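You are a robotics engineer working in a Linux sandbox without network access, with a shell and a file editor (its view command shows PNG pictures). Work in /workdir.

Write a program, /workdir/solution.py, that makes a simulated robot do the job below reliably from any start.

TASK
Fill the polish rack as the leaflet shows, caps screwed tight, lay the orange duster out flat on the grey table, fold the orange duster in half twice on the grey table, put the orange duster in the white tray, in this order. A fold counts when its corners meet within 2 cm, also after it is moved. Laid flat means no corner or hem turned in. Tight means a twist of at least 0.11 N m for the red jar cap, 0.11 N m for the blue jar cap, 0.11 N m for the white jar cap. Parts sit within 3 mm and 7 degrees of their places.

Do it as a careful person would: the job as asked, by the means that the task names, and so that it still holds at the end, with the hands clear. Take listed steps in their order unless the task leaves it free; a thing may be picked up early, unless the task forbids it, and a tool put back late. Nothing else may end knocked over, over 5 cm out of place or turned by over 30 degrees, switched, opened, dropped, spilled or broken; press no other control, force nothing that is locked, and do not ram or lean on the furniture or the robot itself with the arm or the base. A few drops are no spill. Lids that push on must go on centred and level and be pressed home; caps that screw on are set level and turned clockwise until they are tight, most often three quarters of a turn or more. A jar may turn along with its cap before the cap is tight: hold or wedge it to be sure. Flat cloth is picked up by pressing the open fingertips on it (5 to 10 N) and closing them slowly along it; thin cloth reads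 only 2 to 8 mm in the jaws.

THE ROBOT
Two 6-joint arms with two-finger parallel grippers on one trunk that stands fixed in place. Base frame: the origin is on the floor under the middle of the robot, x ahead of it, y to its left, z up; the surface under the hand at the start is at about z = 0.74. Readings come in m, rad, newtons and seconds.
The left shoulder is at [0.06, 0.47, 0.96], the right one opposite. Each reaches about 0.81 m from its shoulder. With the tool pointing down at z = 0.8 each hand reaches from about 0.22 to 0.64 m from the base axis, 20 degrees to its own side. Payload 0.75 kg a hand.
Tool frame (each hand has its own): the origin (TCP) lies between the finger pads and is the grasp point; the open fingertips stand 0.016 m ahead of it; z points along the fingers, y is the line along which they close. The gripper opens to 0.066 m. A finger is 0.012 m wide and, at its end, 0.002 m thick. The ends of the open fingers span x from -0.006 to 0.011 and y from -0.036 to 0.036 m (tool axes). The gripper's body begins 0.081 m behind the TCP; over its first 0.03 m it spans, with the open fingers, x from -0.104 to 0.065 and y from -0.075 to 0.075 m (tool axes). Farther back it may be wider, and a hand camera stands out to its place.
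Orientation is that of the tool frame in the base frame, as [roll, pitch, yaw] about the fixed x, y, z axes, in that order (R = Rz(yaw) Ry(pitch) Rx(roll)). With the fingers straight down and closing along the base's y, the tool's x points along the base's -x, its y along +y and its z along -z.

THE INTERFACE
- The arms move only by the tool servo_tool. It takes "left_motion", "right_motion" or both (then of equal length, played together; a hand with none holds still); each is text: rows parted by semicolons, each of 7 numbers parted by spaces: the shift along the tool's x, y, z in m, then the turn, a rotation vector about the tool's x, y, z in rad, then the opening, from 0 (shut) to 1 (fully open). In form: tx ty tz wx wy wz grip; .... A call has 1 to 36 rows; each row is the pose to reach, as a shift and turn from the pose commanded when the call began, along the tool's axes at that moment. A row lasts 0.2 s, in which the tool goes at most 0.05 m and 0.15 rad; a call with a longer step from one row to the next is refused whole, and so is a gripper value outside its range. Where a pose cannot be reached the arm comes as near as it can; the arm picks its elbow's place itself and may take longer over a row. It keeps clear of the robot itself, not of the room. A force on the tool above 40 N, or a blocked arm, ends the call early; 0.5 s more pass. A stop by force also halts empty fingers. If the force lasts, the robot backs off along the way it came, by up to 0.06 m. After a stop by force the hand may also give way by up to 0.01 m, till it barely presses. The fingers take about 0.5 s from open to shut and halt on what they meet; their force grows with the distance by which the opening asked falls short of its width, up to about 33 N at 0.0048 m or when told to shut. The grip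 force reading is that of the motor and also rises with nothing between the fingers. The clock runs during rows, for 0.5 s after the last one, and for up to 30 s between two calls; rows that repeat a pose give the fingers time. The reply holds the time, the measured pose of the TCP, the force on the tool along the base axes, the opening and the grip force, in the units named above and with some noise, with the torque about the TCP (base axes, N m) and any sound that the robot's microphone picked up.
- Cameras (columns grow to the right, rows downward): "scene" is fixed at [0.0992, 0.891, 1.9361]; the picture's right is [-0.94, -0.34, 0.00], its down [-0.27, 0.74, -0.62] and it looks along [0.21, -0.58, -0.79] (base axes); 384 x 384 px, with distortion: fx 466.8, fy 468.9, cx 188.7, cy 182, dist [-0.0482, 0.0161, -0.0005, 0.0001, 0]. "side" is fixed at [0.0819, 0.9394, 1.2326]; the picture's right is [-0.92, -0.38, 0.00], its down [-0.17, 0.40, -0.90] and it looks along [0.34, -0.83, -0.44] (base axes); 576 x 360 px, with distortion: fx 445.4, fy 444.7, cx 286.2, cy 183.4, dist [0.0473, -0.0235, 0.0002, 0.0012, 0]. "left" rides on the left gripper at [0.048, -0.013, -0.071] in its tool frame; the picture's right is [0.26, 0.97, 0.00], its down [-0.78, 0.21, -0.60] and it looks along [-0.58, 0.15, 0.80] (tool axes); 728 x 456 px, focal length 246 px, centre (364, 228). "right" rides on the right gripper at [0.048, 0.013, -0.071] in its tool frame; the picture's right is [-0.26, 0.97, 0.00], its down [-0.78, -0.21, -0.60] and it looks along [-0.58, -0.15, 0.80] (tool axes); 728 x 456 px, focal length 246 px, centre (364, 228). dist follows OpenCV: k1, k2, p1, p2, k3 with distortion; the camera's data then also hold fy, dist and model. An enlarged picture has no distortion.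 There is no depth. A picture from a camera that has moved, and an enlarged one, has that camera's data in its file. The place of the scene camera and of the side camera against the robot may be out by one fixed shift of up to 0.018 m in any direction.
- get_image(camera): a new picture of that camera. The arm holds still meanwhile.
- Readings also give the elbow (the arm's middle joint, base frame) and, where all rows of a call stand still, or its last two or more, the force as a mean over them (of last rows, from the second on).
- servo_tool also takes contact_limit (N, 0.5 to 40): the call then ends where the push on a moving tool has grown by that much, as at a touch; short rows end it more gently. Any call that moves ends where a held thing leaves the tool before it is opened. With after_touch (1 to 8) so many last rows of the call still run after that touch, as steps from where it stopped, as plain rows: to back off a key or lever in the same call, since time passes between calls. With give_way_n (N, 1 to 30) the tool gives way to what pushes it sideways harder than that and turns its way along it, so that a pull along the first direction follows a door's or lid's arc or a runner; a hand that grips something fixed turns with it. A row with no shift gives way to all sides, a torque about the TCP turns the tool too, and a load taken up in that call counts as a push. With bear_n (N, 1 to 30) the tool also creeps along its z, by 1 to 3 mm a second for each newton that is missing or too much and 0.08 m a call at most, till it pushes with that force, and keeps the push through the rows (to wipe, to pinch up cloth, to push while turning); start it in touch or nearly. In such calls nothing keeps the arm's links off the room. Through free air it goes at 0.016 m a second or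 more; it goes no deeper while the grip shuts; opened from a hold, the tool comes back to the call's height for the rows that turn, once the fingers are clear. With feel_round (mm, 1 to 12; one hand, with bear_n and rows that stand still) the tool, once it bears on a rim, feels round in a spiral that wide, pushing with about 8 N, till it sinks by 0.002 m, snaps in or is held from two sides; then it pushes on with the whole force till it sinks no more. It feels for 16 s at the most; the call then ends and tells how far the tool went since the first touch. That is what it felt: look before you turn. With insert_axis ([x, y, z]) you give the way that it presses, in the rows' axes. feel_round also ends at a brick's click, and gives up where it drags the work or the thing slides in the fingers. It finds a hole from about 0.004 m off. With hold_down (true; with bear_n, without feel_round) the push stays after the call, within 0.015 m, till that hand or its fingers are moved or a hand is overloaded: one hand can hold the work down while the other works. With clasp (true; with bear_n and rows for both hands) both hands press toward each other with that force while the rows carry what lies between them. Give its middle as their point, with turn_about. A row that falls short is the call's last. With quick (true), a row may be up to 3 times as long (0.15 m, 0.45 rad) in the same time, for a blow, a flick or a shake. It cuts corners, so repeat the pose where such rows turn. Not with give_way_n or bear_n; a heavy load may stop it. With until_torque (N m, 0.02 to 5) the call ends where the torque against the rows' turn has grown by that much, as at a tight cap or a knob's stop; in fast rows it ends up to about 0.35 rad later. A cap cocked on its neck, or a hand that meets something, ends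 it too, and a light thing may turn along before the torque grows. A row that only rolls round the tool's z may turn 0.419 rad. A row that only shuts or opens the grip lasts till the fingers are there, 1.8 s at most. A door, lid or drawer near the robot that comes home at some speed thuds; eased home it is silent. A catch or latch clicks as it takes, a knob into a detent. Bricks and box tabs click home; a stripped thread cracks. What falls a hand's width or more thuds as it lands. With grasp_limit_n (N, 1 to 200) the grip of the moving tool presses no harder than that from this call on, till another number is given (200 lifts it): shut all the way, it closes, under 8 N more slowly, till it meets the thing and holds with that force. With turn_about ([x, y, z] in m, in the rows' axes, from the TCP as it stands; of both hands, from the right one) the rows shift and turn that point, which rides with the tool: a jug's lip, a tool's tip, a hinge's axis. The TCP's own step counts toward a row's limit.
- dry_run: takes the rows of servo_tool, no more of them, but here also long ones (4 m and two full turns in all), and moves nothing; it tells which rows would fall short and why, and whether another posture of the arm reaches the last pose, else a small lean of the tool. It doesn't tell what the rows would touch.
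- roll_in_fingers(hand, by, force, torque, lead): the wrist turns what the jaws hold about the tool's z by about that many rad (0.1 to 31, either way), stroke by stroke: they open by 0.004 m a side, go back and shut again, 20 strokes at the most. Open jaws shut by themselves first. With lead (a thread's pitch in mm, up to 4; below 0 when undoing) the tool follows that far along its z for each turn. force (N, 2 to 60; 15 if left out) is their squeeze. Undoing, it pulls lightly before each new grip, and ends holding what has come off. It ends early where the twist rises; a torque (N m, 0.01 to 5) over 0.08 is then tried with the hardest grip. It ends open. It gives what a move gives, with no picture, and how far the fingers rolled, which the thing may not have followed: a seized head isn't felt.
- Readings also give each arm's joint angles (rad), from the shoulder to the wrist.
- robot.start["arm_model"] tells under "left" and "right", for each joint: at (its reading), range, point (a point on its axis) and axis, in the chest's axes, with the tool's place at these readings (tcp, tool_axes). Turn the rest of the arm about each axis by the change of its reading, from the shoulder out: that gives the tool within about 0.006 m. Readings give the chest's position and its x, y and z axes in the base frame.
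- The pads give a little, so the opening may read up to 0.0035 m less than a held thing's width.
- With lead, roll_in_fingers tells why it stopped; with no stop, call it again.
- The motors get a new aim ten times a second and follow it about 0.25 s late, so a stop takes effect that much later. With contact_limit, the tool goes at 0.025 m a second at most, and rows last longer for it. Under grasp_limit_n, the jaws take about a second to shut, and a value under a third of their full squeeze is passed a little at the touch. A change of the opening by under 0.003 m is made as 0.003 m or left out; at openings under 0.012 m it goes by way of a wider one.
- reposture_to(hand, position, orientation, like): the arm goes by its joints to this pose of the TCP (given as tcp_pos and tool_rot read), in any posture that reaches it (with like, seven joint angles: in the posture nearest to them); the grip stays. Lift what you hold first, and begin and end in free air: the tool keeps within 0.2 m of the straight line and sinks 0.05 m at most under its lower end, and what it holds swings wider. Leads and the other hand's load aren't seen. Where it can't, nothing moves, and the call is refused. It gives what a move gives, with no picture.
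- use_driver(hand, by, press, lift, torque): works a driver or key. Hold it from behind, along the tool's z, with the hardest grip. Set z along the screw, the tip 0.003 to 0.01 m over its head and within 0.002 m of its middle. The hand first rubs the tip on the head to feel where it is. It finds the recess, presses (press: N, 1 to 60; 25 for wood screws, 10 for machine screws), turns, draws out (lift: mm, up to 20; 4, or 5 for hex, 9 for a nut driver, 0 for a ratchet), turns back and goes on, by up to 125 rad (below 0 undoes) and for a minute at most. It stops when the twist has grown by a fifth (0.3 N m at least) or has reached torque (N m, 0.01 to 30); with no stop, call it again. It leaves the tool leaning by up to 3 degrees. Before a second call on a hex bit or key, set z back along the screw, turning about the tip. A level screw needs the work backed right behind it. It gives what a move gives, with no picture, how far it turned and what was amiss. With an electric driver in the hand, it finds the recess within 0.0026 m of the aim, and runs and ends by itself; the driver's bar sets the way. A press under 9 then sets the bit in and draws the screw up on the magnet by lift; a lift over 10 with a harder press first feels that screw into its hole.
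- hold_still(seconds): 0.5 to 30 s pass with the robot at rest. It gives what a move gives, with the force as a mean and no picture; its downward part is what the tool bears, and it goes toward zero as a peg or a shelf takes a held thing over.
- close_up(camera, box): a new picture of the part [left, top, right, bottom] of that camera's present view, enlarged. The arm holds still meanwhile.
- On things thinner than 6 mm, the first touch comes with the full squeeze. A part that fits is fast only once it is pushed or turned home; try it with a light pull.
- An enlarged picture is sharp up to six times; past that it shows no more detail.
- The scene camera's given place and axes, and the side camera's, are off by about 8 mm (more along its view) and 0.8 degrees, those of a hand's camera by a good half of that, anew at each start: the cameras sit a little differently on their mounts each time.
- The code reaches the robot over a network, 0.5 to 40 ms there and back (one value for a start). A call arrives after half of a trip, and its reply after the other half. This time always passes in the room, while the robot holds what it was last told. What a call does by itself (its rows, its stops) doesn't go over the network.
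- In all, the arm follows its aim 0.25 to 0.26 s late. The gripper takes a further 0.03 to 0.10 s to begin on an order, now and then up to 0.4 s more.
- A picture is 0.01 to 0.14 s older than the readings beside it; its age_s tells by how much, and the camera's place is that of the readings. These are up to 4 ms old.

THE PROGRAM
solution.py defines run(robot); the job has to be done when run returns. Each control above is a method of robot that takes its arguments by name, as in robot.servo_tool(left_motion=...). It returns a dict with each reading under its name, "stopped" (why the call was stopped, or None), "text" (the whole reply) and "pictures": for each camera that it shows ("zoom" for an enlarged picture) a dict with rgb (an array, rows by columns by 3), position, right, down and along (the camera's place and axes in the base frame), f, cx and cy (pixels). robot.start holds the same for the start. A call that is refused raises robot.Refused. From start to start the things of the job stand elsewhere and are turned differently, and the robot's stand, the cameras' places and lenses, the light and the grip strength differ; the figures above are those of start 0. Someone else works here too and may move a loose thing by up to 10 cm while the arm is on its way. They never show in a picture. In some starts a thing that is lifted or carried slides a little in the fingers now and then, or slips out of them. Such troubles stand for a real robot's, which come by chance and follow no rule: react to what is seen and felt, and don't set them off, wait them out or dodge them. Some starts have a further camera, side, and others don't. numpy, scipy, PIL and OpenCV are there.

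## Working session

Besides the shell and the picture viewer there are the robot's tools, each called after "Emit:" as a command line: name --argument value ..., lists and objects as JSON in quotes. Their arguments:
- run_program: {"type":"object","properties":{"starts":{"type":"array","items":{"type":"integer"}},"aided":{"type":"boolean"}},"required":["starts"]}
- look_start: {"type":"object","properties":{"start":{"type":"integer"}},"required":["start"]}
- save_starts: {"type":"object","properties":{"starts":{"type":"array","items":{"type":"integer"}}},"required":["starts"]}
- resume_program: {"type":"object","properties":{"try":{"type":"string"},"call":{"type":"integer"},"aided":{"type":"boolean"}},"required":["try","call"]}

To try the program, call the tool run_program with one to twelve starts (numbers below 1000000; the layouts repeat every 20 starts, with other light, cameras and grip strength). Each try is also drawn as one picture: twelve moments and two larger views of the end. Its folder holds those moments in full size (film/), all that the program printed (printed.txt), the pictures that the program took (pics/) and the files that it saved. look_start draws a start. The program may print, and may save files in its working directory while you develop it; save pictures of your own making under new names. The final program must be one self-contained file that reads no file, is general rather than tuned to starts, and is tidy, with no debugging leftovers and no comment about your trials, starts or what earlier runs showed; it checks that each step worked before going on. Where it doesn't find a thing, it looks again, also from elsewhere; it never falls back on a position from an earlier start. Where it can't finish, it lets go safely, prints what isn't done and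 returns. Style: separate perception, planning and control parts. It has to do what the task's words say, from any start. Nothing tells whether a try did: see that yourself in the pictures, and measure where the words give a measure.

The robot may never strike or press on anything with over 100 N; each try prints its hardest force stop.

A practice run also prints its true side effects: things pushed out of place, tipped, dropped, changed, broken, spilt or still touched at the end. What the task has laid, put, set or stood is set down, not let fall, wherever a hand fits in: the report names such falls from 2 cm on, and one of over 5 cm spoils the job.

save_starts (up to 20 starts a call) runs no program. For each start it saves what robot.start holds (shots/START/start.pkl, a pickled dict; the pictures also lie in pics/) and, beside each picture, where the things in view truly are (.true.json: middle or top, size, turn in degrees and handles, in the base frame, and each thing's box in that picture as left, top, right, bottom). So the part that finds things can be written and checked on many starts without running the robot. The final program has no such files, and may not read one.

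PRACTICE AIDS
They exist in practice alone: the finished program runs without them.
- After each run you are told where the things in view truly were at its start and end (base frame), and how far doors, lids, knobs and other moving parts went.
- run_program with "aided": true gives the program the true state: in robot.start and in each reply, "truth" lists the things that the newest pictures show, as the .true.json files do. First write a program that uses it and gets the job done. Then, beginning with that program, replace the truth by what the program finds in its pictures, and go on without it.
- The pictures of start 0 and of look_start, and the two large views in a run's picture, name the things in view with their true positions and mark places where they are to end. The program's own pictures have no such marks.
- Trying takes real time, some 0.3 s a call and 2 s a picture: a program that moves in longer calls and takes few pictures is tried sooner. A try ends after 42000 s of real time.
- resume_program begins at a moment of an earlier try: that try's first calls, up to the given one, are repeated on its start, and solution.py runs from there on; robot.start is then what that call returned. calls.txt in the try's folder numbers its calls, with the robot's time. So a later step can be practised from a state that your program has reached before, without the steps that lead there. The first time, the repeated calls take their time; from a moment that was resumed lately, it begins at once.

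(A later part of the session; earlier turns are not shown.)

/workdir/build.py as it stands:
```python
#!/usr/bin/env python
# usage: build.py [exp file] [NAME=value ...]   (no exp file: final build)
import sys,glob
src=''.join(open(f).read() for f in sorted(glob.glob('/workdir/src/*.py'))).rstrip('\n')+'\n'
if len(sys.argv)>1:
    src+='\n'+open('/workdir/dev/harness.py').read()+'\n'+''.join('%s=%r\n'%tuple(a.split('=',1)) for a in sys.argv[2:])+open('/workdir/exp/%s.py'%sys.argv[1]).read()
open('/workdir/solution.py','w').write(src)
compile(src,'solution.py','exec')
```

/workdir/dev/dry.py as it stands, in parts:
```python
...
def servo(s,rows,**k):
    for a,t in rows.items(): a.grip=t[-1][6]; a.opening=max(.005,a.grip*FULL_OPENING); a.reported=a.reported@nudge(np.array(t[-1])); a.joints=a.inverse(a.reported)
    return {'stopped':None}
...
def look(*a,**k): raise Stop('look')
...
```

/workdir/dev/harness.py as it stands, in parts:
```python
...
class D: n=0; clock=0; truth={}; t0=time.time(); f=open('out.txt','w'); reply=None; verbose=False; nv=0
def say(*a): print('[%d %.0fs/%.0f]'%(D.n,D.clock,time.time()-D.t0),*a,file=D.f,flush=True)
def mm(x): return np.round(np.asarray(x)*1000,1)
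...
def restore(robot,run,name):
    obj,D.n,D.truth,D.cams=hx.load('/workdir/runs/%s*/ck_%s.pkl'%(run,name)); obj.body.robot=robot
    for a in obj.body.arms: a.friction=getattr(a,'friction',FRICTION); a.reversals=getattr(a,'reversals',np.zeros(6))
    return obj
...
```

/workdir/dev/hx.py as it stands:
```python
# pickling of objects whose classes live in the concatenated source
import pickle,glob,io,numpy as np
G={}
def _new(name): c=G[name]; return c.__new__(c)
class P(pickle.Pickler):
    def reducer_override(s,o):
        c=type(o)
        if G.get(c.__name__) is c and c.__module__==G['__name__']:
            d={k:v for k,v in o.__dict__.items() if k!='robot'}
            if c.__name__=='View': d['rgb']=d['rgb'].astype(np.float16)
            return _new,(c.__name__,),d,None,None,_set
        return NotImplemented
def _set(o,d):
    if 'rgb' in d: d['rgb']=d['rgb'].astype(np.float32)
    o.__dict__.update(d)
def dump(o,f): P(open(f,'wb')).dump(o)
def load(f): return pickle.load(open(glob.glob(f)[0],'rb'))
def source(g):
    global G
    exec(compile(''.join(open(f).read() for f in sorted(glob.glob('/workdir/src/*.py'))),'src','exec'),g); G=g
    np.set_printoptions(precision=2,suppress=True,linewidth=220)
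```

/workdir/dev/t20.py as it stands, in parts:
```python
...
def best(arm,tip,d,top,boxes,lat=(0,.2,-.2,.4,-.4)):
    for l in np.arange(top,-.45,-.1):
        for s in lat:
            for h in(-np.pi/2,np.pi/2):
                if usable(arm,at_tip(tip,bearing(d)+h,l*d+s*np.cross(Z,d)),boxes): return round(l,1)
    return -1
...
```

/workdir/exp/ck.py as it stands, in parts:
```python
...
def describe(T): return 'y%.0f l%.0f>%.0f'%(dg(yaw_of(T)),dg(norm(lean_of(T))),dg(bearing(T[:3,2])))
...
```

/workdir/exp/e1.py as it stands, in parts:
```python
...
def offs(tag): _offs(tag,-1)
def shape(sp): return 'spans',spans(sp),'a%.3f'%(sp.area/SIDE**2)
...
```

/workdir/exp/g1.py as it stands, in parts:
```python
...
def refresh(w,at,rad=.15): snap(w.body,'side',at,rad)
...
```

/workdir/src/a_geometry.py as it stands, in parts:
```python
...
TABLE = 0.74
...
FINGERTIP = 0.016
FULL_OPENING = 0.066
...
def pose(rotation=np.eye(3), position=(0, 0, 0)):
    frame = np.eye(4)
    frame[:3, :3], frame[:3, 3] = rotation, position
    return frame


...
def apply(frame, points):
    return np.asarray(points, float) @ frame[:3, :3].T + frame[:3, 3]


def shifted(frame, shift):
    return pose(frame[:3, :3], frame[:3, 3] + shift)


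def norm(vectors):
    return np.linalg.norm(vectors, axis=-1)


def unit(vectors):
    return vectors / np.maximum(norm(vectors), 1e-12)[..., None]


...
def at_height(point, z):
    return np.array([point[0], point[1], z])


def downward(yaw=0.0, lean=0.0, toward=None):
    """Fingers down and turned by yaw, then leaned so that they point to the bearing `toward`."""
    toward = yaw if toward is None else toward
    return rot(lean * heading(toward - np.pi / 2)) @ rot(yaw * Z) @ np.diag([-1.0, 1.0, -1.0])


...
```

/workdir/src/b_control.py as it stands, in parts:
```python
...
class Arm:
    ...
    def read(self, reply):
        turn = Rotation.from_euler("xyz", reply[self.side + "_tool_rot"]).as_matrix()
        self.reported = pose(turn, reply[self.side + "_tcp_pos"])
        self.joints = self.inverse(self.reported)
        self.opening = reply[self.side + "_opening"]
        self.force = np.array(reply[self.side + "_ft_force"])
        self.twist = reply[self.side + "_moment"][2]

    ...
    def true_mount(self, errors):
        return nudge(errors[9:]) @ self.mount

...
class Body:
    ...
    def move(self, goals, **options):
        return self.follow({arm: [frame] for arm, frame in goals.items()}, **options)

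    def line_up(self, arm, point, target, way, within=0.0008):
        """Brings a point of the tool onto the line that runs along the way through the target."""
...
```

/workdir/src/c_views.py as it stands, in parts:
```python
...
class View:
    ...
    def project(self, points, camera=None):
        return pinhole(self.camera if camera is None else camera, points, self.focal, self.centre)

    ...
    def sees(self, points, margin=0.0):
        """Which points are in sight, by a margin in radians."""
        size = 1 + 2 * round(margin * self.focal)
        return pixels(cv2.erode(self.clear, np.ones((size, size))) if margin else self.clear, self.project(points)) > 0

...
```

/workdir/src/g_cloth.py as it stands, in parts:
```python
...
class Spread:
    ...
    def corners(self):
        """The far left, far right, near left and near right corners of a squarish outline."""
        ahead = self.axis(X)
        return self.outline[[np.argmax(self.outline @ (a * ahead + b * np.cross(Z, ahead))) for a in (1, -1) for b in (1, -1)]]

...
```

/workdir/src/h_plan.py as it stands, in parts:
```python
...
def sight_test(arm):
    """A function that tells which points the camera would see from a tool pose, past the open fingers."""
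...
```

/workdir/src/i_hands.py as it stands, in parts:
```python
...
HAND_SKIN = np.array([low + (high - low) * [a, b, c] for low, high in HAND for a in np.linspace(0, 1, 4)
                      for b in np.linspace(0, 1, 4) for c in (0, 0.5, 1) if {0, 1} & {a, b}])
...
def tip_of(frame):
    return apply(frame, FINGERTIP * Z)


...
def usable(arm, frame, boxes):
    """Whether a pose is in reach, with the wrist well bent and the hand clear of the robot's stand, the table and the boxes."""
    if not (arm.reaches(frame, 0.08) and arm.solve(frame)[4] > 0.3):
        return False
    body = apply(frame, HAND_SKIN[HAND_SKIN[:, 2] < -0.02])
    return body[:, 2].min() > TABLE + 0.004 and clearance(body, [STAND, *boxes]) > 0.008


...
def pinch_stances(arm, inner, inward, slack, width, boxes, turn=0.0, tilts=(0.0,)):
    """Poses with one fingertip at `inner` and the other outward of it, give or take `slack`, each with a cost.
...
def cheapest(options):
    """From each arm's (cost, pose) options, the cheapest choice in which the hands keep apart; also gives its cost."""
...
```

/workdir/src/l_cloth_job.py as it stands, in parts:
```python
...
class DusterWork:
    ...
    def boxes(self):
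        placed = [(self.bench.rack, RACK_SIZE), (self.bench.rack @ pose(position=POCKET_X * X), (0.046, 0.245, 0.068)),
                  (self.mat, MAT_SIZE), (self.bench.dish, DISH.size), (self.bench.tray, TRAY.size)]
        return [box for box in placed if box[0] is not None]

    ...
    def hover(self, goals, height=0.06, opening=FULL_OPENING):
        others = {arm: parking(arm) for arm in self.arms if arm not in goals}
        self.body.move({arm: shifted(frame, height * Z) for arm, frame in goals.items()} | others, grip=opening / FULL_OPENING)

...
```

```bash
cd /workdir; ls dev exp runs | head -220 | tr '\n' ' '
```

```text
dev: __pycache__ base.py c1.py c2.py c3.py c4.py c5.py c6.py c7.py calib_e1.pkl dry.py ds.py ed.py harness.py hx.py l_cloth_job_v10.py l_cloth_job_v11rim.py l_cloth_job_v8.py l_cloth_job_v9.py mont.py montage.py sh.py show.py t1.py t10.py t11.py t2.py t20.py t3.py t30.py t31.py t32.py t4.py t5.py t6.py t7.py t8.py t9.py truth.py  exp: c1.py c2.py c3.py c4.py c5.py c6.py ck.py cl.py cl2.py cl3.py d1.py d2.py d3.py d4.py d5.py d6.py e1.py e2.py e3.py e4.py e5.py e6.py e7.py e8.py f2.py f3.py f4.py f5.py g1.py k1.py k2.py k3.py p1.py r1.py r2.py rk.py x1.py x2.py x3.py x4.py x5.py x6.py x7.py  runs: 002_start0 003_start12 004_start0 004_start2 004_start5 005_start7 006_start7 007_start10 007_start7 008_start10 008_start7 009_start10 010_start1 010_start2 010_start3 011_start2 011_start7 012_start10 012_start7 013_start7 014_start7 015_start7 016_start7 017_start7 018_start7 019_start7 020_start7 021_start7 022_start7 023_start7 024_start7 025_start7 026_start7 027_start7 028_start7 029_start7 030_start7 031_start101 031_start102 031_start104 031_start105 031_start106 031_start107 031_start108 031_start109 031_start112 031_start115 031_start117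 031_start119 032_start104 033_start104 034_start104 035_start104 036_start104 037_start104 038_start104 039_start104 040_start202 040_start204 040_start209 040_start217 041_start302 041_start303 041_start305 041_start306 041_start310 041_start311 042_start302 042_start303 042_start305 042_start310 043_start302 043_start303 043_start305 043_start306 043_start310 043_start311 044_start401 044_start406 045_start406 045_start407 045_start408 045_start409 045_start412 045_start419 046_start420 046_start421 046_start422 046_start423 046_start424 046_start425 047_start430 047_start431 047_start432 047_start433 047_start434 047_start435 048_start433 049_start431 050_start435 051_start431 052_start435 053_start431 054_start435 055_start431 056_start431 057_start431 058_start431 059_start431 060_start431 061_start431 062_start431 063_start431 064_start431 065_start431 066_start431 067_start431 068_start431 069_start431 070_start431 071_start431 072_start431 073_start431 074_start431 075_start431 076_start431 077_start431 078_start431 079_start431 
```

```bash
cd /workdir && cat exp/ck.py exp/e1.py exp/d1.py exp/d4.py exp/d6.py; cat exp/g1.py | head -40; cat l.sh dev/sh.py
```

```text
def start_no():
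    import re; return int(re.search(r'start(\d+)',os.getcwd()).group(1))
_print=print
def print(*a,**k): _print(*a,**k) if k else say('PRINT',*a)
def I(x): return np.round(np.asarray(x)*1000).astype(int).tolist()
def fl(F): return '%s y%.0f'%(mm(F[:2,3]),dg(bearing(F[:3,0])))
def describe(T): return 'y%.0f l%.0f>%.0f'%(dg(yaw_of(T)),dg(norm(lean_of(T))),dg(bearing(T[:3,2])))
def C4(): return np.array(D.truth['orange duster']['own_corners'])
def spans(sp):
    a,b,c,d=sp.corners(); return I(norm([a-c,b-d,a-b,c-d,a-d,b-c]))
def ordered(C): c=C.mean(0); return C[[np.argmax((C-c)@d) for d in ([1,1,0],[1,-1,0],[-1,1,0],[-1,-1,0])]]
_Spread=Spread.__init__
def _init(s,views,*a,**k): _Spread(s,views,*a,**k); D.views=views
Spread.__init__=_init
def _sv(sp,w,*a,**k):
    hx.dump((D.views,C4(),w),'v/%04ds.spr'%D.n); chart_png(D.views,sp,(w.front[0]-.07,w.front[1]-.22),(w.front[0]+.37,w.front[1]+.22)); c=sp.corners()
    return 'v%d a%.2f'%(len(D.views),sp.area/SIDE**2),spans(sp)[:4],'at',I((c[2]+c[3])/2-w.front)[:2],'z',I(ordered(C4())[:,2]-.743),D.truth['orange duster'].get('lies_open')
watch('survey',lambda *a,**k:_sv(*a,**k),DusterWork)
def _pl(r,a,sp,b): return r and ([(I(tip_of(T)[:2]),describe(T)) for T in r[0].values()],I(r[1:]))
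watch('plan_hem_pinch',_pl)
_ch=DusterWork.check_hold
def _check(w,arms,*a): say('hold',[(x.side[0],I(tip_of(x.tool)[2]),float(mm(x.opening)),round(x.force[2])) for x in arms]); _ch(w,arms,*a)
DusterWork.check_hold=_check
def pairs1():
    C=C4(); out=[]
    for k in np.argsort(-C[:,1])[[0,3]]:
        o=np.argsort(norm((C-C[k])[:,:2]))[1]; lo,hi=sorted((k,o),key=lambda i:C[i,2]); out.append(I(C[hi]-C[lo]))
    return out
watch('fold_once',lambda r,w,*a,**k:('FOLD1 top-bottom L,R',pairs1()),DusterWork)
def ready(robot):
    begin(robot); b=Bench(Body(robot)); b.prepare_left(); b.prepare_right(); checkpoint('ready',b); return b
# folds + tow from a flat checkpoint
exec(open('/workdir/exp/g1.py').read())
for kv in globals().get('P','').split(','):
    if kv: globals()[kv.split('=')[0]]=float(kv.split('=')[1])
def label():
    C=C4(); o=np.argsort(-C[:,1]); L=sorted(o[:2],key=lambda i:C[i,2]); R=sorted(o[2:],key=lambda i:C[i,2]); return [L[0],L[1],R[1],R[0]]
_offs=offs
def offs(tag): _offs(tag,-1)
def shape(sp): return 'spans',spans(sp),'a%.3f'%(sp.area/SIDE**2)
_oot=DusterWork.open_on_table
def _o(w,aw):
    say('end',[(describe(a.tool),I(tip_of(a.tool)[2]-TABLE),float(mm(a.opening))) for a in aw])
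    if len(aw)==1 and getattr(D,'pics',1): refresh(w,tip_of(w.right.tool),.17)
    _oot(w,aw)
DusterWork.open_on_table=_o
watch('slide',lambda r,w,p,f,g:(p.name,fl(f),'>',fl(g),'=',fl(r)),DusterWork)
watch('pinch',lambda r,w,G,*a:[(describe(T),float(mm(a.opening))) for a,T in G.items()],DusterWork)
def _ss(sp,w,place,z=TABLE):
    c=sp.centre; chart_png(D.views,sp,c[:2]-.13,c[:2]+.13,z+.012); offs('stack'); return shape(sp),'miss',I((c-place)[:2]),'trail',dg(bearing(w.trail))
watch('survey_stack',_ss,DusterWork)
watch('far_left_corner',lambda r,w,e:(I(r[0]-e)[:2],dg(bearing(r[1]))),DusterWork)
def adopt(w):
    if not hasattr(w,'edge'):
        w.edge=w.mat[0,3]-.21; w.homes=w.dish_home,w.bench.tray; w.front[1]=min(w.mat[1,3]-.145,.23)-.2
def f1(w):
    c=w.fold_once(w.sp); w.sp=w.survey(along_outline(rectangle(*c[:2],.18,.3,TABLE),.05)[0],TABLE+.008); say(*shape(w.sp)); w.order=label(); checkpoint('f1',w)
def f2(w):
    D.order=w.order; w.sp=w.survey_stack(w.fold_twice(w.sp)); refresh(w,w.sp.centre); checkpoint('f2',w)
def f3(w):
    D.order=w.order; w.sp=w.put_away(w.sp); say('tray',fl(w.bench.tray),'inside',I(.1035-np.abs(apply(inv(w.bench.tray),w.sp.outline)[:,:2]).max())); refresh(w,w.sp.centre); checkpoint('f3',w)
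def pairs(tag):
    C=C4()[D.order]; say(tag,'L',I(C[1]-C[0]),'R',I(C[2]-C[3]))
def nip(w,sp,arm,along,inner,width,tilt,close=0.,depth=.004,top=.008):
    FL,FR,NL,NR=sp.corners(); inward=unit(FR+NR-FL-NL); q=sp.edge(FL+along*np.cross(inward,Z),inward)
    G=cheapest({arm:pinch_stances(arm,at_height(q+inner*inward,TABLE),inward,0,width,w.boxes(),0,(tilt,tilt-.1))})[0]; w.hover(G)
    w.pinch(G,width,depth,.03); refresh(w,q+.02*Z,.1); w.open_on_table({arm:-inward}); w.body.move({arm:parking(arm)}); refresh(w,q+.02*Z,.1)
def pat(w,sp,arm,inset=.02):
    C=C4()[D.order].mean(0); cs=sp.corners(); q=cs[np.argmin(norm((cs-C)[:,:2]))]; r=unit((cs.mean(0)-q)*[1,1,0]); p=at_height(q+inset*r,TABLE+.005)
    G=cheapest({arm:stances(arm,p,arm.bearing_to(p)+wrap(bearing(r)+np.pi/2-arm.bearing_to(p),np.pi),UPRIGHT,w.boxes(),1)})[0]; w.hover(G,.05,.014)
    w.body.move(G,speed=.04,rest=3,pressing=True); say('pat z',I(tip_of(arm.tool)[2]-TABLE),arm.force); w.withdraw({arm:UPRIGHT}); refresh(w,p,.1)
exec(open('/workdir/exp/e1.py').read())
def main(robot):
    w=restore(robot,'047_start%d'%start_no(),'flat'); adopt(w); f1(w); f2(w); f3(w); w.put_back()
exec(open('/workdir/exp/e1.py').read())
_p=DusterWork.pinch
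def _pp(w,G,*a):
    _p(w,G,*a); t=tip_of(w.right.tool); refresh(w,t+.01*Z,.09); C=C4()[D.order]; say('tip',I(t-[0,0,TABLE]),describe(w.right.tool),'B',I(C[3]-t),'T',I(C[2]-t),'a',I(C[1]-C[0]))
DusterWork.pinch=_pp
def main(robot):
    w=restore(robot,'073_start431','f1'); f2(w)
GA,GD,GW,GT,GZ,PX,PY,PZ=.018,.012,.03,.6,.024,.013,.022,.02
exec(open('/workdir/exp/e1.py').read())
def eye(w,side): cv2.imwrite('v/%04d.png'%(D.n+1),w.body.call('get_image',camera=side)['pictures'][side]['rgb'][...,::-1])
def main(robot):
    w=restore(robot,'074_start431','f2'); D.order=w.order; D.pics=0; arm=w.right; C=C4()[w.order]; FL=w.sp.corners()[0]
    off=at_height(FL-[C[:,0].max()-.003,C[:,1].max()-.001,0],0); say('frame offset',I(off)); c=C[3]+off
    tip=at_height(c+[-GA,-GD,0],TABLE+GZ); G=at_tip(*tipped(arm,tip,Y,-GT,.2,w.boxes())); w.hover({arm:G},.05,GW)
    w.body.move({arm:shifted(G,.012*Z+.012*Y)},speed=.06,rest=1); w.body.move({arm:shifted(G,.012*Y)},speed=.04,rest=1,pressing=True); w.body.move({arm:G},speed=.04,rest=1,pressing=True); eye(w,'right')
    w.body.set_grip([arm],0,3,grasp_limit_n=FULL_FORCE); say('open',mm(arm.opening),describe(arm.tool),I(tip_of(arm.tool)-tip)); refresh(w,tip,.1); offs('gripped')
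    w.body.move({arm:shifted(G,[PX,PY,PZ-GZ+.002])},speed=.04,rest=2); refresh(w,tip,.12); offs('pulled')
    w.open_on_table({arm:Y}); w.sp=w.survey_stack(w.sp.centre); refresh(w,w.sp.centre,.12)
exec(open('/workdir/exp/ck.py').read())
DusterWork.check_hold=_ch
def _sv(*a,**k): return ""
def offs(tag,hand=1):
    C=C4()[D.order]; d=C-C[0]; t=D.truth['orange duster']; r=unit((C.mean(0)-t['centre'])*[1,1,0]); out=rot(-hand*np.pi/4*Z)@r; side=rot(hand*np.pi/4*Z)@r
    say('OFFS',tag,'out',I(d@out)[1:],'side',I(d@side)[1:],'z',I(C[:,2]-.743),'MAX',I(norm(C[:,None]-C).max()),I(norm((C[:,None]-C)[...,:2]).max()),'top',t['top_z'])
def edge_point(sp,q,inward):
    t=np.cross(Z,inward); P=sp.outline; P=P[(np.abs((P-q)@t)<.006)&(norm((P-q)[:,:2])<.035)]; return P.mean(0)
def refresh(w,at,rad=.15): snap(w.body,'side',at,rad)
def take(w,sp,where='diag',tilt=.28,width=.056,inner=.048,along=.035,depth=.004):
    arm=w.right; FL,FR,NL,NR=sp.corners(); away=unit(FR+FL-NR-NL); left=np.cross(Z,away)
    if where=='diag': inward=unit(left-away); q=FR
    elif where=='right': inward=left; q=edge_point(sp,FR-along*away,inward)
    else: inward=-away; q=edge_point(sp,FR+along*left,inward)
    G=cheapest({arm:pinch_stances(arm,at_height(q+inner*inward,TABLE+.01),inward,0,width,w.boxes(),wrap(-bearing(inward)),(tilt,))})[0]; w.hover(G); say(describe(G[arm]))
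    w.pinch(G,width,depth,.03); yaw=yaw_of(arm.tool); p=at_height(tip_of(arm.tool),TABLE); o=arm.opening
    refresh(w,p+.03*inward+.02*Z,.13); C=C4()[D.order]-tip_of(arm.tool); say('pinched in',I(C@inward),'z',I(C[:,2]))
    w.glide({arm:[(p+d*inward+z*Z,yaw,l*inward) for d,z,l in((.005,.04,tilt),(.03,.1,tilt),(.07,.17,.2),(.09,.23,.2))]},speed=.1); w.check_hold([arm])
    refresh(w,p+.08*inward+.15*Z,.19); C=C4()[D.order]-tip_of(arm.tool); say('open',mm([o,arm.opening]),'lifted in',I(C@inward),'z',I(C[:,2]))
    return inward,yaw
def to_tray(w,inward,yaw,where,lean=.7,endz=.026):
    arm=w.right; T=w.bench.tray; c=at_height(T[:3,3],TABLE); b=wrap(bearing(T[:3,0]),np.pi/2)
    if where=='diag': b=wrap(b+np.pi/4-.4,np.pi/2)+.4; back,L=.085,.18
    else: back,L=.055,.125
    u=heading(b); yaw+=wrap(b-bearing(inward)); end=c-back*u+(where!='diag')*(where=='right' or -1)*.025*np.cross(u,Z)
    w.glide({arm:[(within_reach(arm,end+.75*L*u+(L+.05)*Z),yaw,.3*u)]},speed=.15,rest=2)
    w.glide({arm:[(within_reach(arm,end+d*L*u+(endz+z*L)*Z),yaw,l*lean*u) for d,z,l in((.8,.9,.45),(.7,.7,.6),(.5,.5,.75),(.25,.25,.9),(0,0,1))]},speed=.1)
    refresh(w,c,.17); say('end',describe(arm.tool),mm(arm.opening))
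    w.open_on_table({arm:-u}); v=w.bench.view_of(arm,apply(T,TRAY.box())); offs('tray'); chart_png([v],None,c[:2]-.15,c[:2]+.15,TABLE+.015); refresh(w,c,.15)
def raw(w,tag,u,at=None,rad=.17):
    refresh(w,tip_of(w.right.tool)-.05*Z+.05*u if at is None else at,rad); C=C4()[D.order]; d=(C-C[0])[1:]; t=np.cross(Z,u)
    say(tag,'u',I(d@u),'t',I(d@t),'z',I(d[:,2]),'from tip',I([(C[0]-tip_of(w.right.tool))@a for a in (u,t,Z)]))
def grab(w,sp,where,tilt=.6,width=.06,inset=.014,depth=.002,along=0,arm=None,thick=.03):
    """where: vertex / s1 (fold-1 spine) / s2 (fold-2 spine)"""
    arm=arm or w.right; C=C4()[D.order].mean(0); cs=sp.corners(); v=cs[np.argmax(norm((cs-C)[:,:2]))]; c=cs.mean(0); r=unit((c-v)*[1,1,0])
    if where=='vertex': inward=r; P=sp.outline; q=P[np.argmin(P@r)]; q=v+((q-v)@r)*r
    else: inward=rot((1 if where=='s1' else -1)*np.pi/4*Z)@r; t=unit(r-(r@inward)*inward); q=edge_point(sp,v+(.065+along)*t,inward)
    G=cheapest({arm:pinch_stances(arm,at_height(q+(inset+width/2)*inward,TABLE+.02),inward,0,width,w.boxes(),wrap(-bearing(inward)),(tilt,tilt-.1,tilt-.2))})[0]; w.hover(G); say(describe(G[arm]))
    w.pinch(G,width,depth,thick); yaw=yaw_of(arm.tool); p=at_height(tip_of(arm.tool),TABLE); o=arm.opening
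    raw(w,'pinched',inward,p+.04*inward+.02*Z,.14); L=.18 if where=='vertex' else .13
#!/bin/bash
# l.sh RUN [from-pattern]: compact log, optionally from the first line matching a pattern
for f in /workdir/runs/$1*/out.txt; do echo "== $(basename $(dirname $f))"; sed -E 's/array//g; s/np\.float64//g; s/ [0-9]+s\/[0-9]+\]//; s/[(),\x27]//g; s/ +/ /g; s/\[ /[/g; s/^\[//' $f | awk -v p="$2" 'p==""||$0~p{on=1} on'; done
# sh.py RUN cols height [from] [to] [kinds]: montage of v/*.png (+ views if 'v' in kinds)
import sys,glob,os; sys.path.insert(0,'/workdir/dev')
import hx; hx.source(globals())
run,cols,H=sys.argv[1],int(sys.argv[2]),int(sys.argv[3]); a=int(sys.argv[4]) if len(sys.argv)>4 else 0; b=int(sys.argv[5]) if len(sys.argv)>5 else 1e9; kinds=sys.argv[6] if len(sys.argv)>6 else 'pc'
ims=[]
for f in sorted(glob.glob('/workdir/runs/%s*/v/*'%run)):
    n=os.path.basename(f); k='v' if n.endswith('pkl') else 's' if n.endswith('spr') else 'p' if n[4]=='.' else n[4]
    if not a<=int(n[:4])<=b or k not in kinds: continue
    im=hx.load(f).rgb[...,::-1].astype(np.uint8) if k=='v' else cv2.imread(f)
    im=cv2.resize(im,None,fx=H/im.shape[0],fy=H/im.shape[0],interpolation=cv2.INTER_AREA)[:H].copy()
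    cv2.putText(im,f.split('/')[3].split('start')[1]+':'+n[:-4].lstrip('0'),(2,12),0,.45,(0,255,255)); ims.append(im)
rows=[np.hstack(ims[i:i+cols]) for i in range(0,len(ims),cols)]; W=max(r.shape[1] for r in rows)
cv2.imwrite('/workdir/view/m.png',np.vstack([np.pad(r,((0,0),(0,W-r.shape[1]),(0,0))) for r in rows])); print(len(ims),W,H*len(rows))
```

```bash
cd /workdir && for r in 071 072 074 075 079; do ./l.sh $r | grep -E "==|OFFS|checkpoint|tip|end|pinch|nip| L " | cut -c1-170; done; ls runs/074_start431/v runs/071_start431/v | grep png | tr '\n' ' '
```

```text
== 071_start431
156 pinch [y-96 l12>-96 3.9 y84 l17>84 3.9]
161 end [y-91 l25>-29 16 3.9 y90 l19>65 20 3.9]
167 checkpoint f1 at call 167
173 pinch [y-2 l23>88 7.4]
179 end [y-4 l22>-73 20 6.2]
186 OFFS stack out [-3 -2 -21] side [6 1 -4] z [0 3 14 24] MAX 32 22 top 0.783
187 checkpoint f2 at call 187
216 OFFS stack out [-4 -2 -21] side [4 -1 -6] z [0 3 14 24] MAX 32 22 top 0.77
223 pinch [y-8 l40>82 8.2]
225 end [y-6 l36>82 36 8.2]
238 OFFS stack out [-1 2 -21] side [2 -6 -6] z [4 9 18 28] MAX 33 23 top 0.776
239 checkpoint f3 at call 239
== 072_start431
167 before L [6 -3 2] R [5 0 12]
172 pinch [y-2 l16>-92 5.5]
173 end [y-2 l17>-92 6 5.5]
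177 nipped L [8 0 3] R [5 1 12]
187 pinch [y-2 l23>88 5.5]
194 end [y-6 l16>-85 27 4.3]
200 OFFS stack out [0 5 -16] side [8 1 -2] z [0 4 14 26] MAX 31 21 top 0.789
201 checkpoint f2 at call 201
206 pinch [y-6 l15>-74 11.7]
207 end [y-6 l17>-74 10 11.7]
211 OFFS nipped out [1 14 -6] side [12 5 3] z [0 3 9 23] MAX 25 20 top 0.788
215 OFFS stack out [1 14 -6] side [12 5 3] z [0 3 9 23] MAX 25 20 top 0.788
220 OFFS patted out [0 13 -7] side [12 6 4] z [0 3 8 22] MAX 25 20 top 0.789
== 074_start431
185 pinch [y-3 l10>54 6.2]
186 tip [385 -139 6] y-4 l38>80 B [37 -15 7] T [42 -3 33] a [6 -3 2]
192 end [y2 l44>-73 18 4.3]
199 OFFS stack out [-4 5 -18] side [6 -4 -16] z [0 3 15 30] MAX 38 26 top 0.787
200 checkpoint f2 at call 200
== 075_start431
184 pinch [y-4 l22>55 7.4]
185 tip [385 -139 7] y-4 l23>55 B [46 -12 -4] T [53 -10 13] a [6 -3 2]
192 end [y-1 l38>-76 20 3.1]
201 OFFS stack out [-3 -6 -60] side [6 -7 16] z [0 3 15 21] MAX 65 62 top 0.786
202 checkpoint f2 at call 202
== 079_start431
207 OFFS gripped out [-3 6 -19] side [7 -5 -14] z [0 3 14 29] MAX 38 27 top 0.787
209 OFFS pulled out [-3 6 -19] side [6 -5 -14] z [0 3 14 30] MAX 38 26 top 0.787
209 end [y3 l36>-70 23 0.0]
215 OFFS stack out [-3 6 -19] side [6 -5 -14] z [0 3 14 30] MAX 38 26 top 0.787
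0180.png 0186c.png 0187.png 0216c.png 0226.png 0238c.png 0239.png 0186.png 0193.png 0199c.png 0200.png 
```

```bash
cd /workdir && cp dev/l_cloth_job_v9.py src/l_cloth_job.py && cat >> exp/e1.py <<'EOF'
def low_view(w,arm,target,side,elev=.45,dist=.15):
    """pose whose camera sees the target from the side at a low elevation"""
    rng=np.random.default_rng(0); best=(9,None); sees=sight_test(arm); eye=arm.true_mount(arm.errors)[:3,3]
    want=target+dist*(np.cos(elev)*unit(side)+np.sin(elev)*Z); P=target+np.array([[a,b,0] for a in(-.02,.02) for b in(-.07,.07)])
    for yaw,l,t,dx,dy,dz in rng.uniform([-np.pi,0,-np.pi,-.04,-.04,-.01],[np.pi,.9,np.pi,.04,.04,.06],(6000,6)):
        R=downward(yaw,l,t); T=pose(R,want+[dx,dy,dz]-R@eye); c=norm(np.array([dx,dy,2*dz]))
        if c<best[0] and apply(T,HAND_SKIN)[:,2].min()>TABLE+.035 and sees(T,P).all() and usable(arm,T,w.boxes()): best=(c,T)
    return best[1],P
def profile(w,arm,target,side=X,**k):
    T,P=low_view(w,arm,target,side,**k)
    if T is None: say('no view'); return
    w.hover({arm:T},.05); w.body.move({arm:T},rest=1); v=w.body.look(arm,P,.015); im=v.rgb[...,::-1].astype(np.uint8)
    a,b=v.project(np.array([target,target+.02*Z])); ang=np.degrees(np.arctan2(b[0]-a[0],a[1]-b[1])); H,W=im.shape[:2]
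    M=cv2.getRotationMatrix2D((float(a[0]),float(a[1])),ang,1.0); M[:,2]+=[400-a[0],170-a[1]]; cv2.imwrite('v/%04d.png'%D.n,cv2.warpAffine(im,M,(800,300)))
    w.body.move({arm:shifted(T,.05*Z)})
EOF
cat > exp/d7.py <<'EOF'
exec(open('/workdir/exp/e1.py').read())
def main(robot):
    w=restore(robot,'071_start431','f2'); D.order=w.order; FL,FR,NL,NR=w.sp.corners(); say(I(w.sp.corners()),I(C4()[w.order]))
    profile(w,w.right,at_height((FL+FR)/2,TABLE+.008),X)
    profile(w,w.right,at_height((FL+FR)/2,TABLE+.008),X-Y)
    profile(w,w.left,at_height((FL+NL)/2,TABLE+.008),Y)
EOF
./build.py d7
```

```text
(no output)
```

Emit:
resume_program --try "071_start431" --call 187 --aided true

```text
start 431: the program ran to its end; ended at 500 s after 16 calls; force stops 0; side effects: wash tub was pushed out of place; picture: runs/080_start431/film.png
truly, at the start (base frame, m): coarse compound jar middle [0.485, 0.348, 0.773], turned -90.0 degrees; fine compound jar middle [0.485, 0.286, 0.773], turned -90.0 degrees; finish compound jar middle [0.356, 0.437, 0.77], turned 83.0 degrees; rough sanding block middle [0.45, 0.193, 0.774], turned -90.0 degrees; smooth sanding block middle [0.45, 0.239, 0.774], turned -90.0 degrees; red jar cap middle [0.415, 0.286, 0.753], turned 90.0 degrees; blue jar cap middle [0.415, 0.41, 0.753], turned 90.0 degrees; white jar cap middle [0.415, 0.348, 0.753], turned 90.0 degrees; orange duster middle [0.405, -0.29, 0.764], its own corners [[0.418, -0.272, 0.747], [0.478, -0.351, 0.75], [0.454, -0.255, 0.789], [0.313, -0.179, 0.782]], 32% lying open; grey table top [0.648, -0.005, 0.74], turned -90.0 degrees; linen tray top [0.695, -0.361, 0.744], turned -99.0 degrees; blue dish middle [0.432, -0.297, 0.755], turned -90.0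 degrees; hard rubber board middle [0.51, 0.305, 0.743], turned -90.0 degrees; beech polish rack middle [0.58, 0.305, 0.759], turned -90.0 degrees; white tray middle [0.695, -0.361, 0.752], turned -99.0 degrees
truly, at the end (base frame, m): coarse compound jar middle [0.485, 0.348, 0.773], turned -90.0 degrees; fine compound jar middle [0.485, 0.286, 0.773], turned -90.0 degrees; finish compound jar middle [0.356, 0.437, 0.77], turned 83.0 degrees; rough sanding block middle [0.45, 0.193, 0.774], turned -90.0 degrees; smooth sanding block middle [0.45, 0.239, 0.774], turned -90.0 degrees; red jar cap middle [0.415, 0.286, 0.753], turned 90.0 degrees; blue jar cap middle [0.415, 0.41, 0.753], turned 90.0 degrees; white jar cap middle [0.415, 0.348, 0.753], turned 90.0 degrees; orange duster middle [0.391, -0.097, 0.752], its own corners [[0.456, -0.032, 0.743], [0.462, -0.035, 0.746], [0.457, -0.034, 0.757], [0.451, -0.053, 0.767]], 27% lying open; grey table top [0.648, -0.005, 0.74], turned -90.0 degrees; linen tray top [0.695, -0.361, 0.744], turned -99.0 degrees; hard rubber board middle [0.51, 0.305, 0.743], turned -90.0 degrees; beech polish rack middle [0.58, 0.305, 0.759], turned -90.0 degrees; blue dish middle [0.431, -0.355, 0.755], turned -91.0 degrees
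```

```bash
cd /workdir && ./l.sh 080 && python dev/sh.py 080 1 300
```

```text
== 080_start431
187 [[452 -39 752] [441 -174 752] [333 -28 752] [310 -154 752]] [[456 -32 743] [462 -35 746] [457 -34 757] [451 -53 767]]
3 800 900
```

View /workdir/view/m.png

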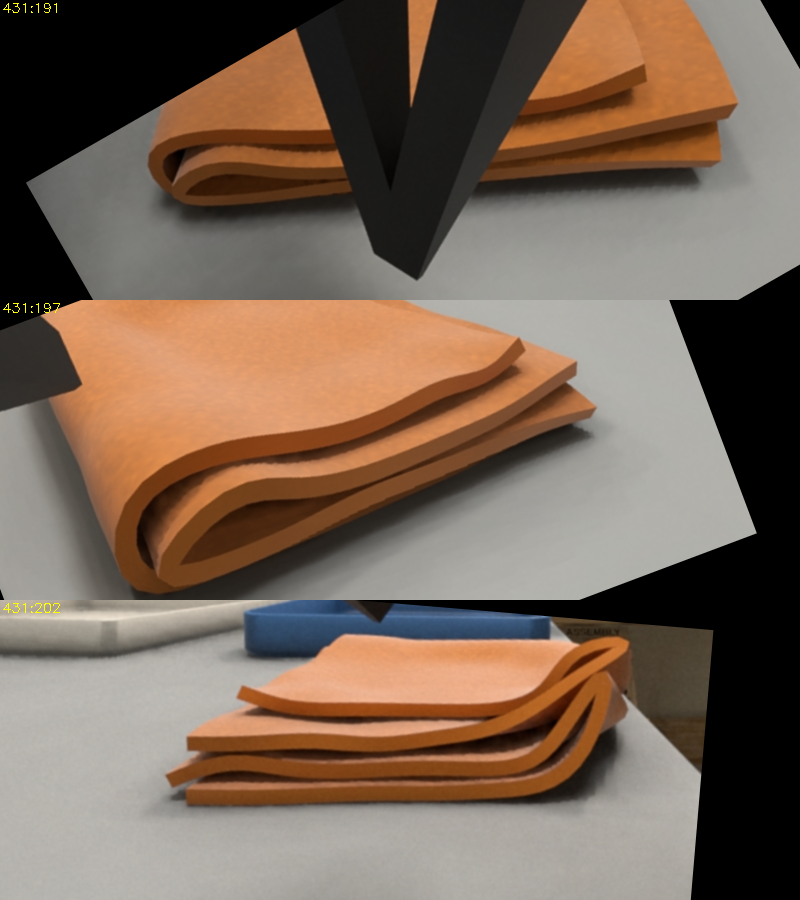

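```bash
cd /workdir
cat > exp/d8.py <<'EOF'
GA,GO,W0,W1,GT,GZ,RUN,N=.02,.005,.032,.018,.12,.009,71,2
exec(open('/workdir/exp/e1.py').read())
def nudge_top(w,arm,outer,inward,w0,w1):
    G=cheapest({arm:pinch_stances(arm,at_height(outer+w0*inward,TABLE+GZ+.002),inward,0,w0,w.boxes(),0,(GT,))})[0]; T=G[arm]; w.hover(G,.05,w0)
    w.body.move({arm:shifted(T,.02*Z)},speed=.08,rest=1); w.body.line_up(arm,FINGERTIP*Z,tip_of(T),-Z,.0015)
    w.body.move(G,speed=.04,rest=2,pressing=True); say('pressed',describe(arm.tool),I(tip_of(arm.tool)-tip_of(T)),arm.force)
    w.body.servo({arm:[[0,0,0,0,0,0,g/FULL_OPENING] for g in np.linspace(w0,w1,4)[1:]]}); refresh(w,outer,.08); offs('closed %.1f'%mm(arm.opening))
    w.body.move({arm:shifted(T,.05*Z)},speed=.06)
def main(robot):
    w=restore(robot,'%03d_start431'%RUN,'f2'); D.order=w.order; arm=w.right; C=C4()[w.order]; FL,FR,NL,NR=w.sp.corners()
    off=at_height(FL-[C[:,0].max()-.003,C[:,1].max()-.001,0],0); say('frame offset',I(off)); inward=unit((FR+NR-FL-NL)*[1,1,0]); near=np.cross(inward,Z)
    for k in range(int(N)):
        C=C4()[w.order]+off; edge=C[2]+min(0,(C[3]-C[2])@inward)*inward+max(0,(C[3]-C[2])@near)*near
        nudge_top(w,arm,edge+GA*near+GO*inward,inward,W0,W1); refresh(w,edge,.1); offs('after')
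        profile(w,arm,at_height((FL+FR)/2,TABLE+.008),X-Y)
EOF
./build.py d8
```

```text
(no output)
```

Emit:
resume_program --try "071_start431" --call 187 --aided true

```text
start 431: the program ran to its end; ended at 511 s after 25 calls; force stops 0; side effects: wash tub was pushed out of place; picture: runs/081_start431/film.png
truly, at the start (base frame, m): coarse compound jar middle [0.485, 0.348, 0.773], turned -90.0 degrees; fine compound jar middle [0.485, 0.286, 0.773], turned -90.0 degrees; finish compound jar middle [0.356, 0.437, 0.77], turned 83.0 degrees; rough sanding block middle [0.45, 0.193, 0.774], turned -90.0 degrees; smooth sanding block middle [0.45, 0.239, 0.774], turned -90.0 degrees; red jar cap middle [0.415, 0.286, 0.753], turned 90.0 degrees; blue jar cap middle [0.415, 0.41, 0.753], turned 90.0 degrees; white jar cap middle [0.415, 0.348, 0.753], turned 90.0 degrees; orange duster middle [0.405, -0.29, 0.764], its own corners [[0.418, -0.272, 0.747], [0.478, -0.351, 0.75], [0.454, -0.255, 0.789], [0.313, -0.179, 0.782]], 32% lying open; grey table top [0.648, -0.005, 0.74], turned -90.0 degrees; linen tray top [0.695, -0.361, 0.744], turned -99.0 degrees; blue dish middle [0.432, -0.297, 0.755], turned -90.0 degrees; hard rubber board middle [0.51, 0.305, 0.743], turned -90.0 degrees; beech polish rack middle [0.58, 0.305, 0.759], turned -90.0 degrees; white tray middle [0.695, -0.361, 0.752], turned -99.0 degrees
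truly, at the end (base frame, m): coarse compound jar middle [0.485, 0.348, 0.773], turned -90.0 degrees; fine compound jar middle [0.485, 0.286, 0.773], turned -90.0 degrees; finish compound jar middle [0.356, 0.437, 0.77], turned 83.0 degrees; rough sanding block middle [0.45, 0.193, 0.774], turned -90.0 degrees; smooth sanding block middle [0.45, 0.239, 0.774], turned -90.0 degrees; red jar cap middle [0.415, 0.286, 0.753], turned 90.0 degrees; blue jar cap middle [0.415, 0.41, 0.753], turned 90.0 degrees; white jar cap middle [0.415, 0.348, 0.753], turned 90.0 degrees; orange duster middle [0.394, -0.093, 0.752], its own corners [[0.459, -0.027, 0.743], [0.465, -0.031, 0.746], [0.463, -0.028, 0.754], [0.461, -0.05, 0.768]], 27% lying open; grey table top [0.648, -0.005, 0.74], turned -90.0 degrees; linen tray top [0.695, -0.361, 0.744], turned -99.0 degrees; blue dish middle [0.431, -0.355, 0.755], turned -91.0 degrees; white tray middle [0.695, -0.361, 0.752], turned -99.0 degrees; polish leaflet middle [0.875, -0.005, 0.873], turned -90.0 degrees
```

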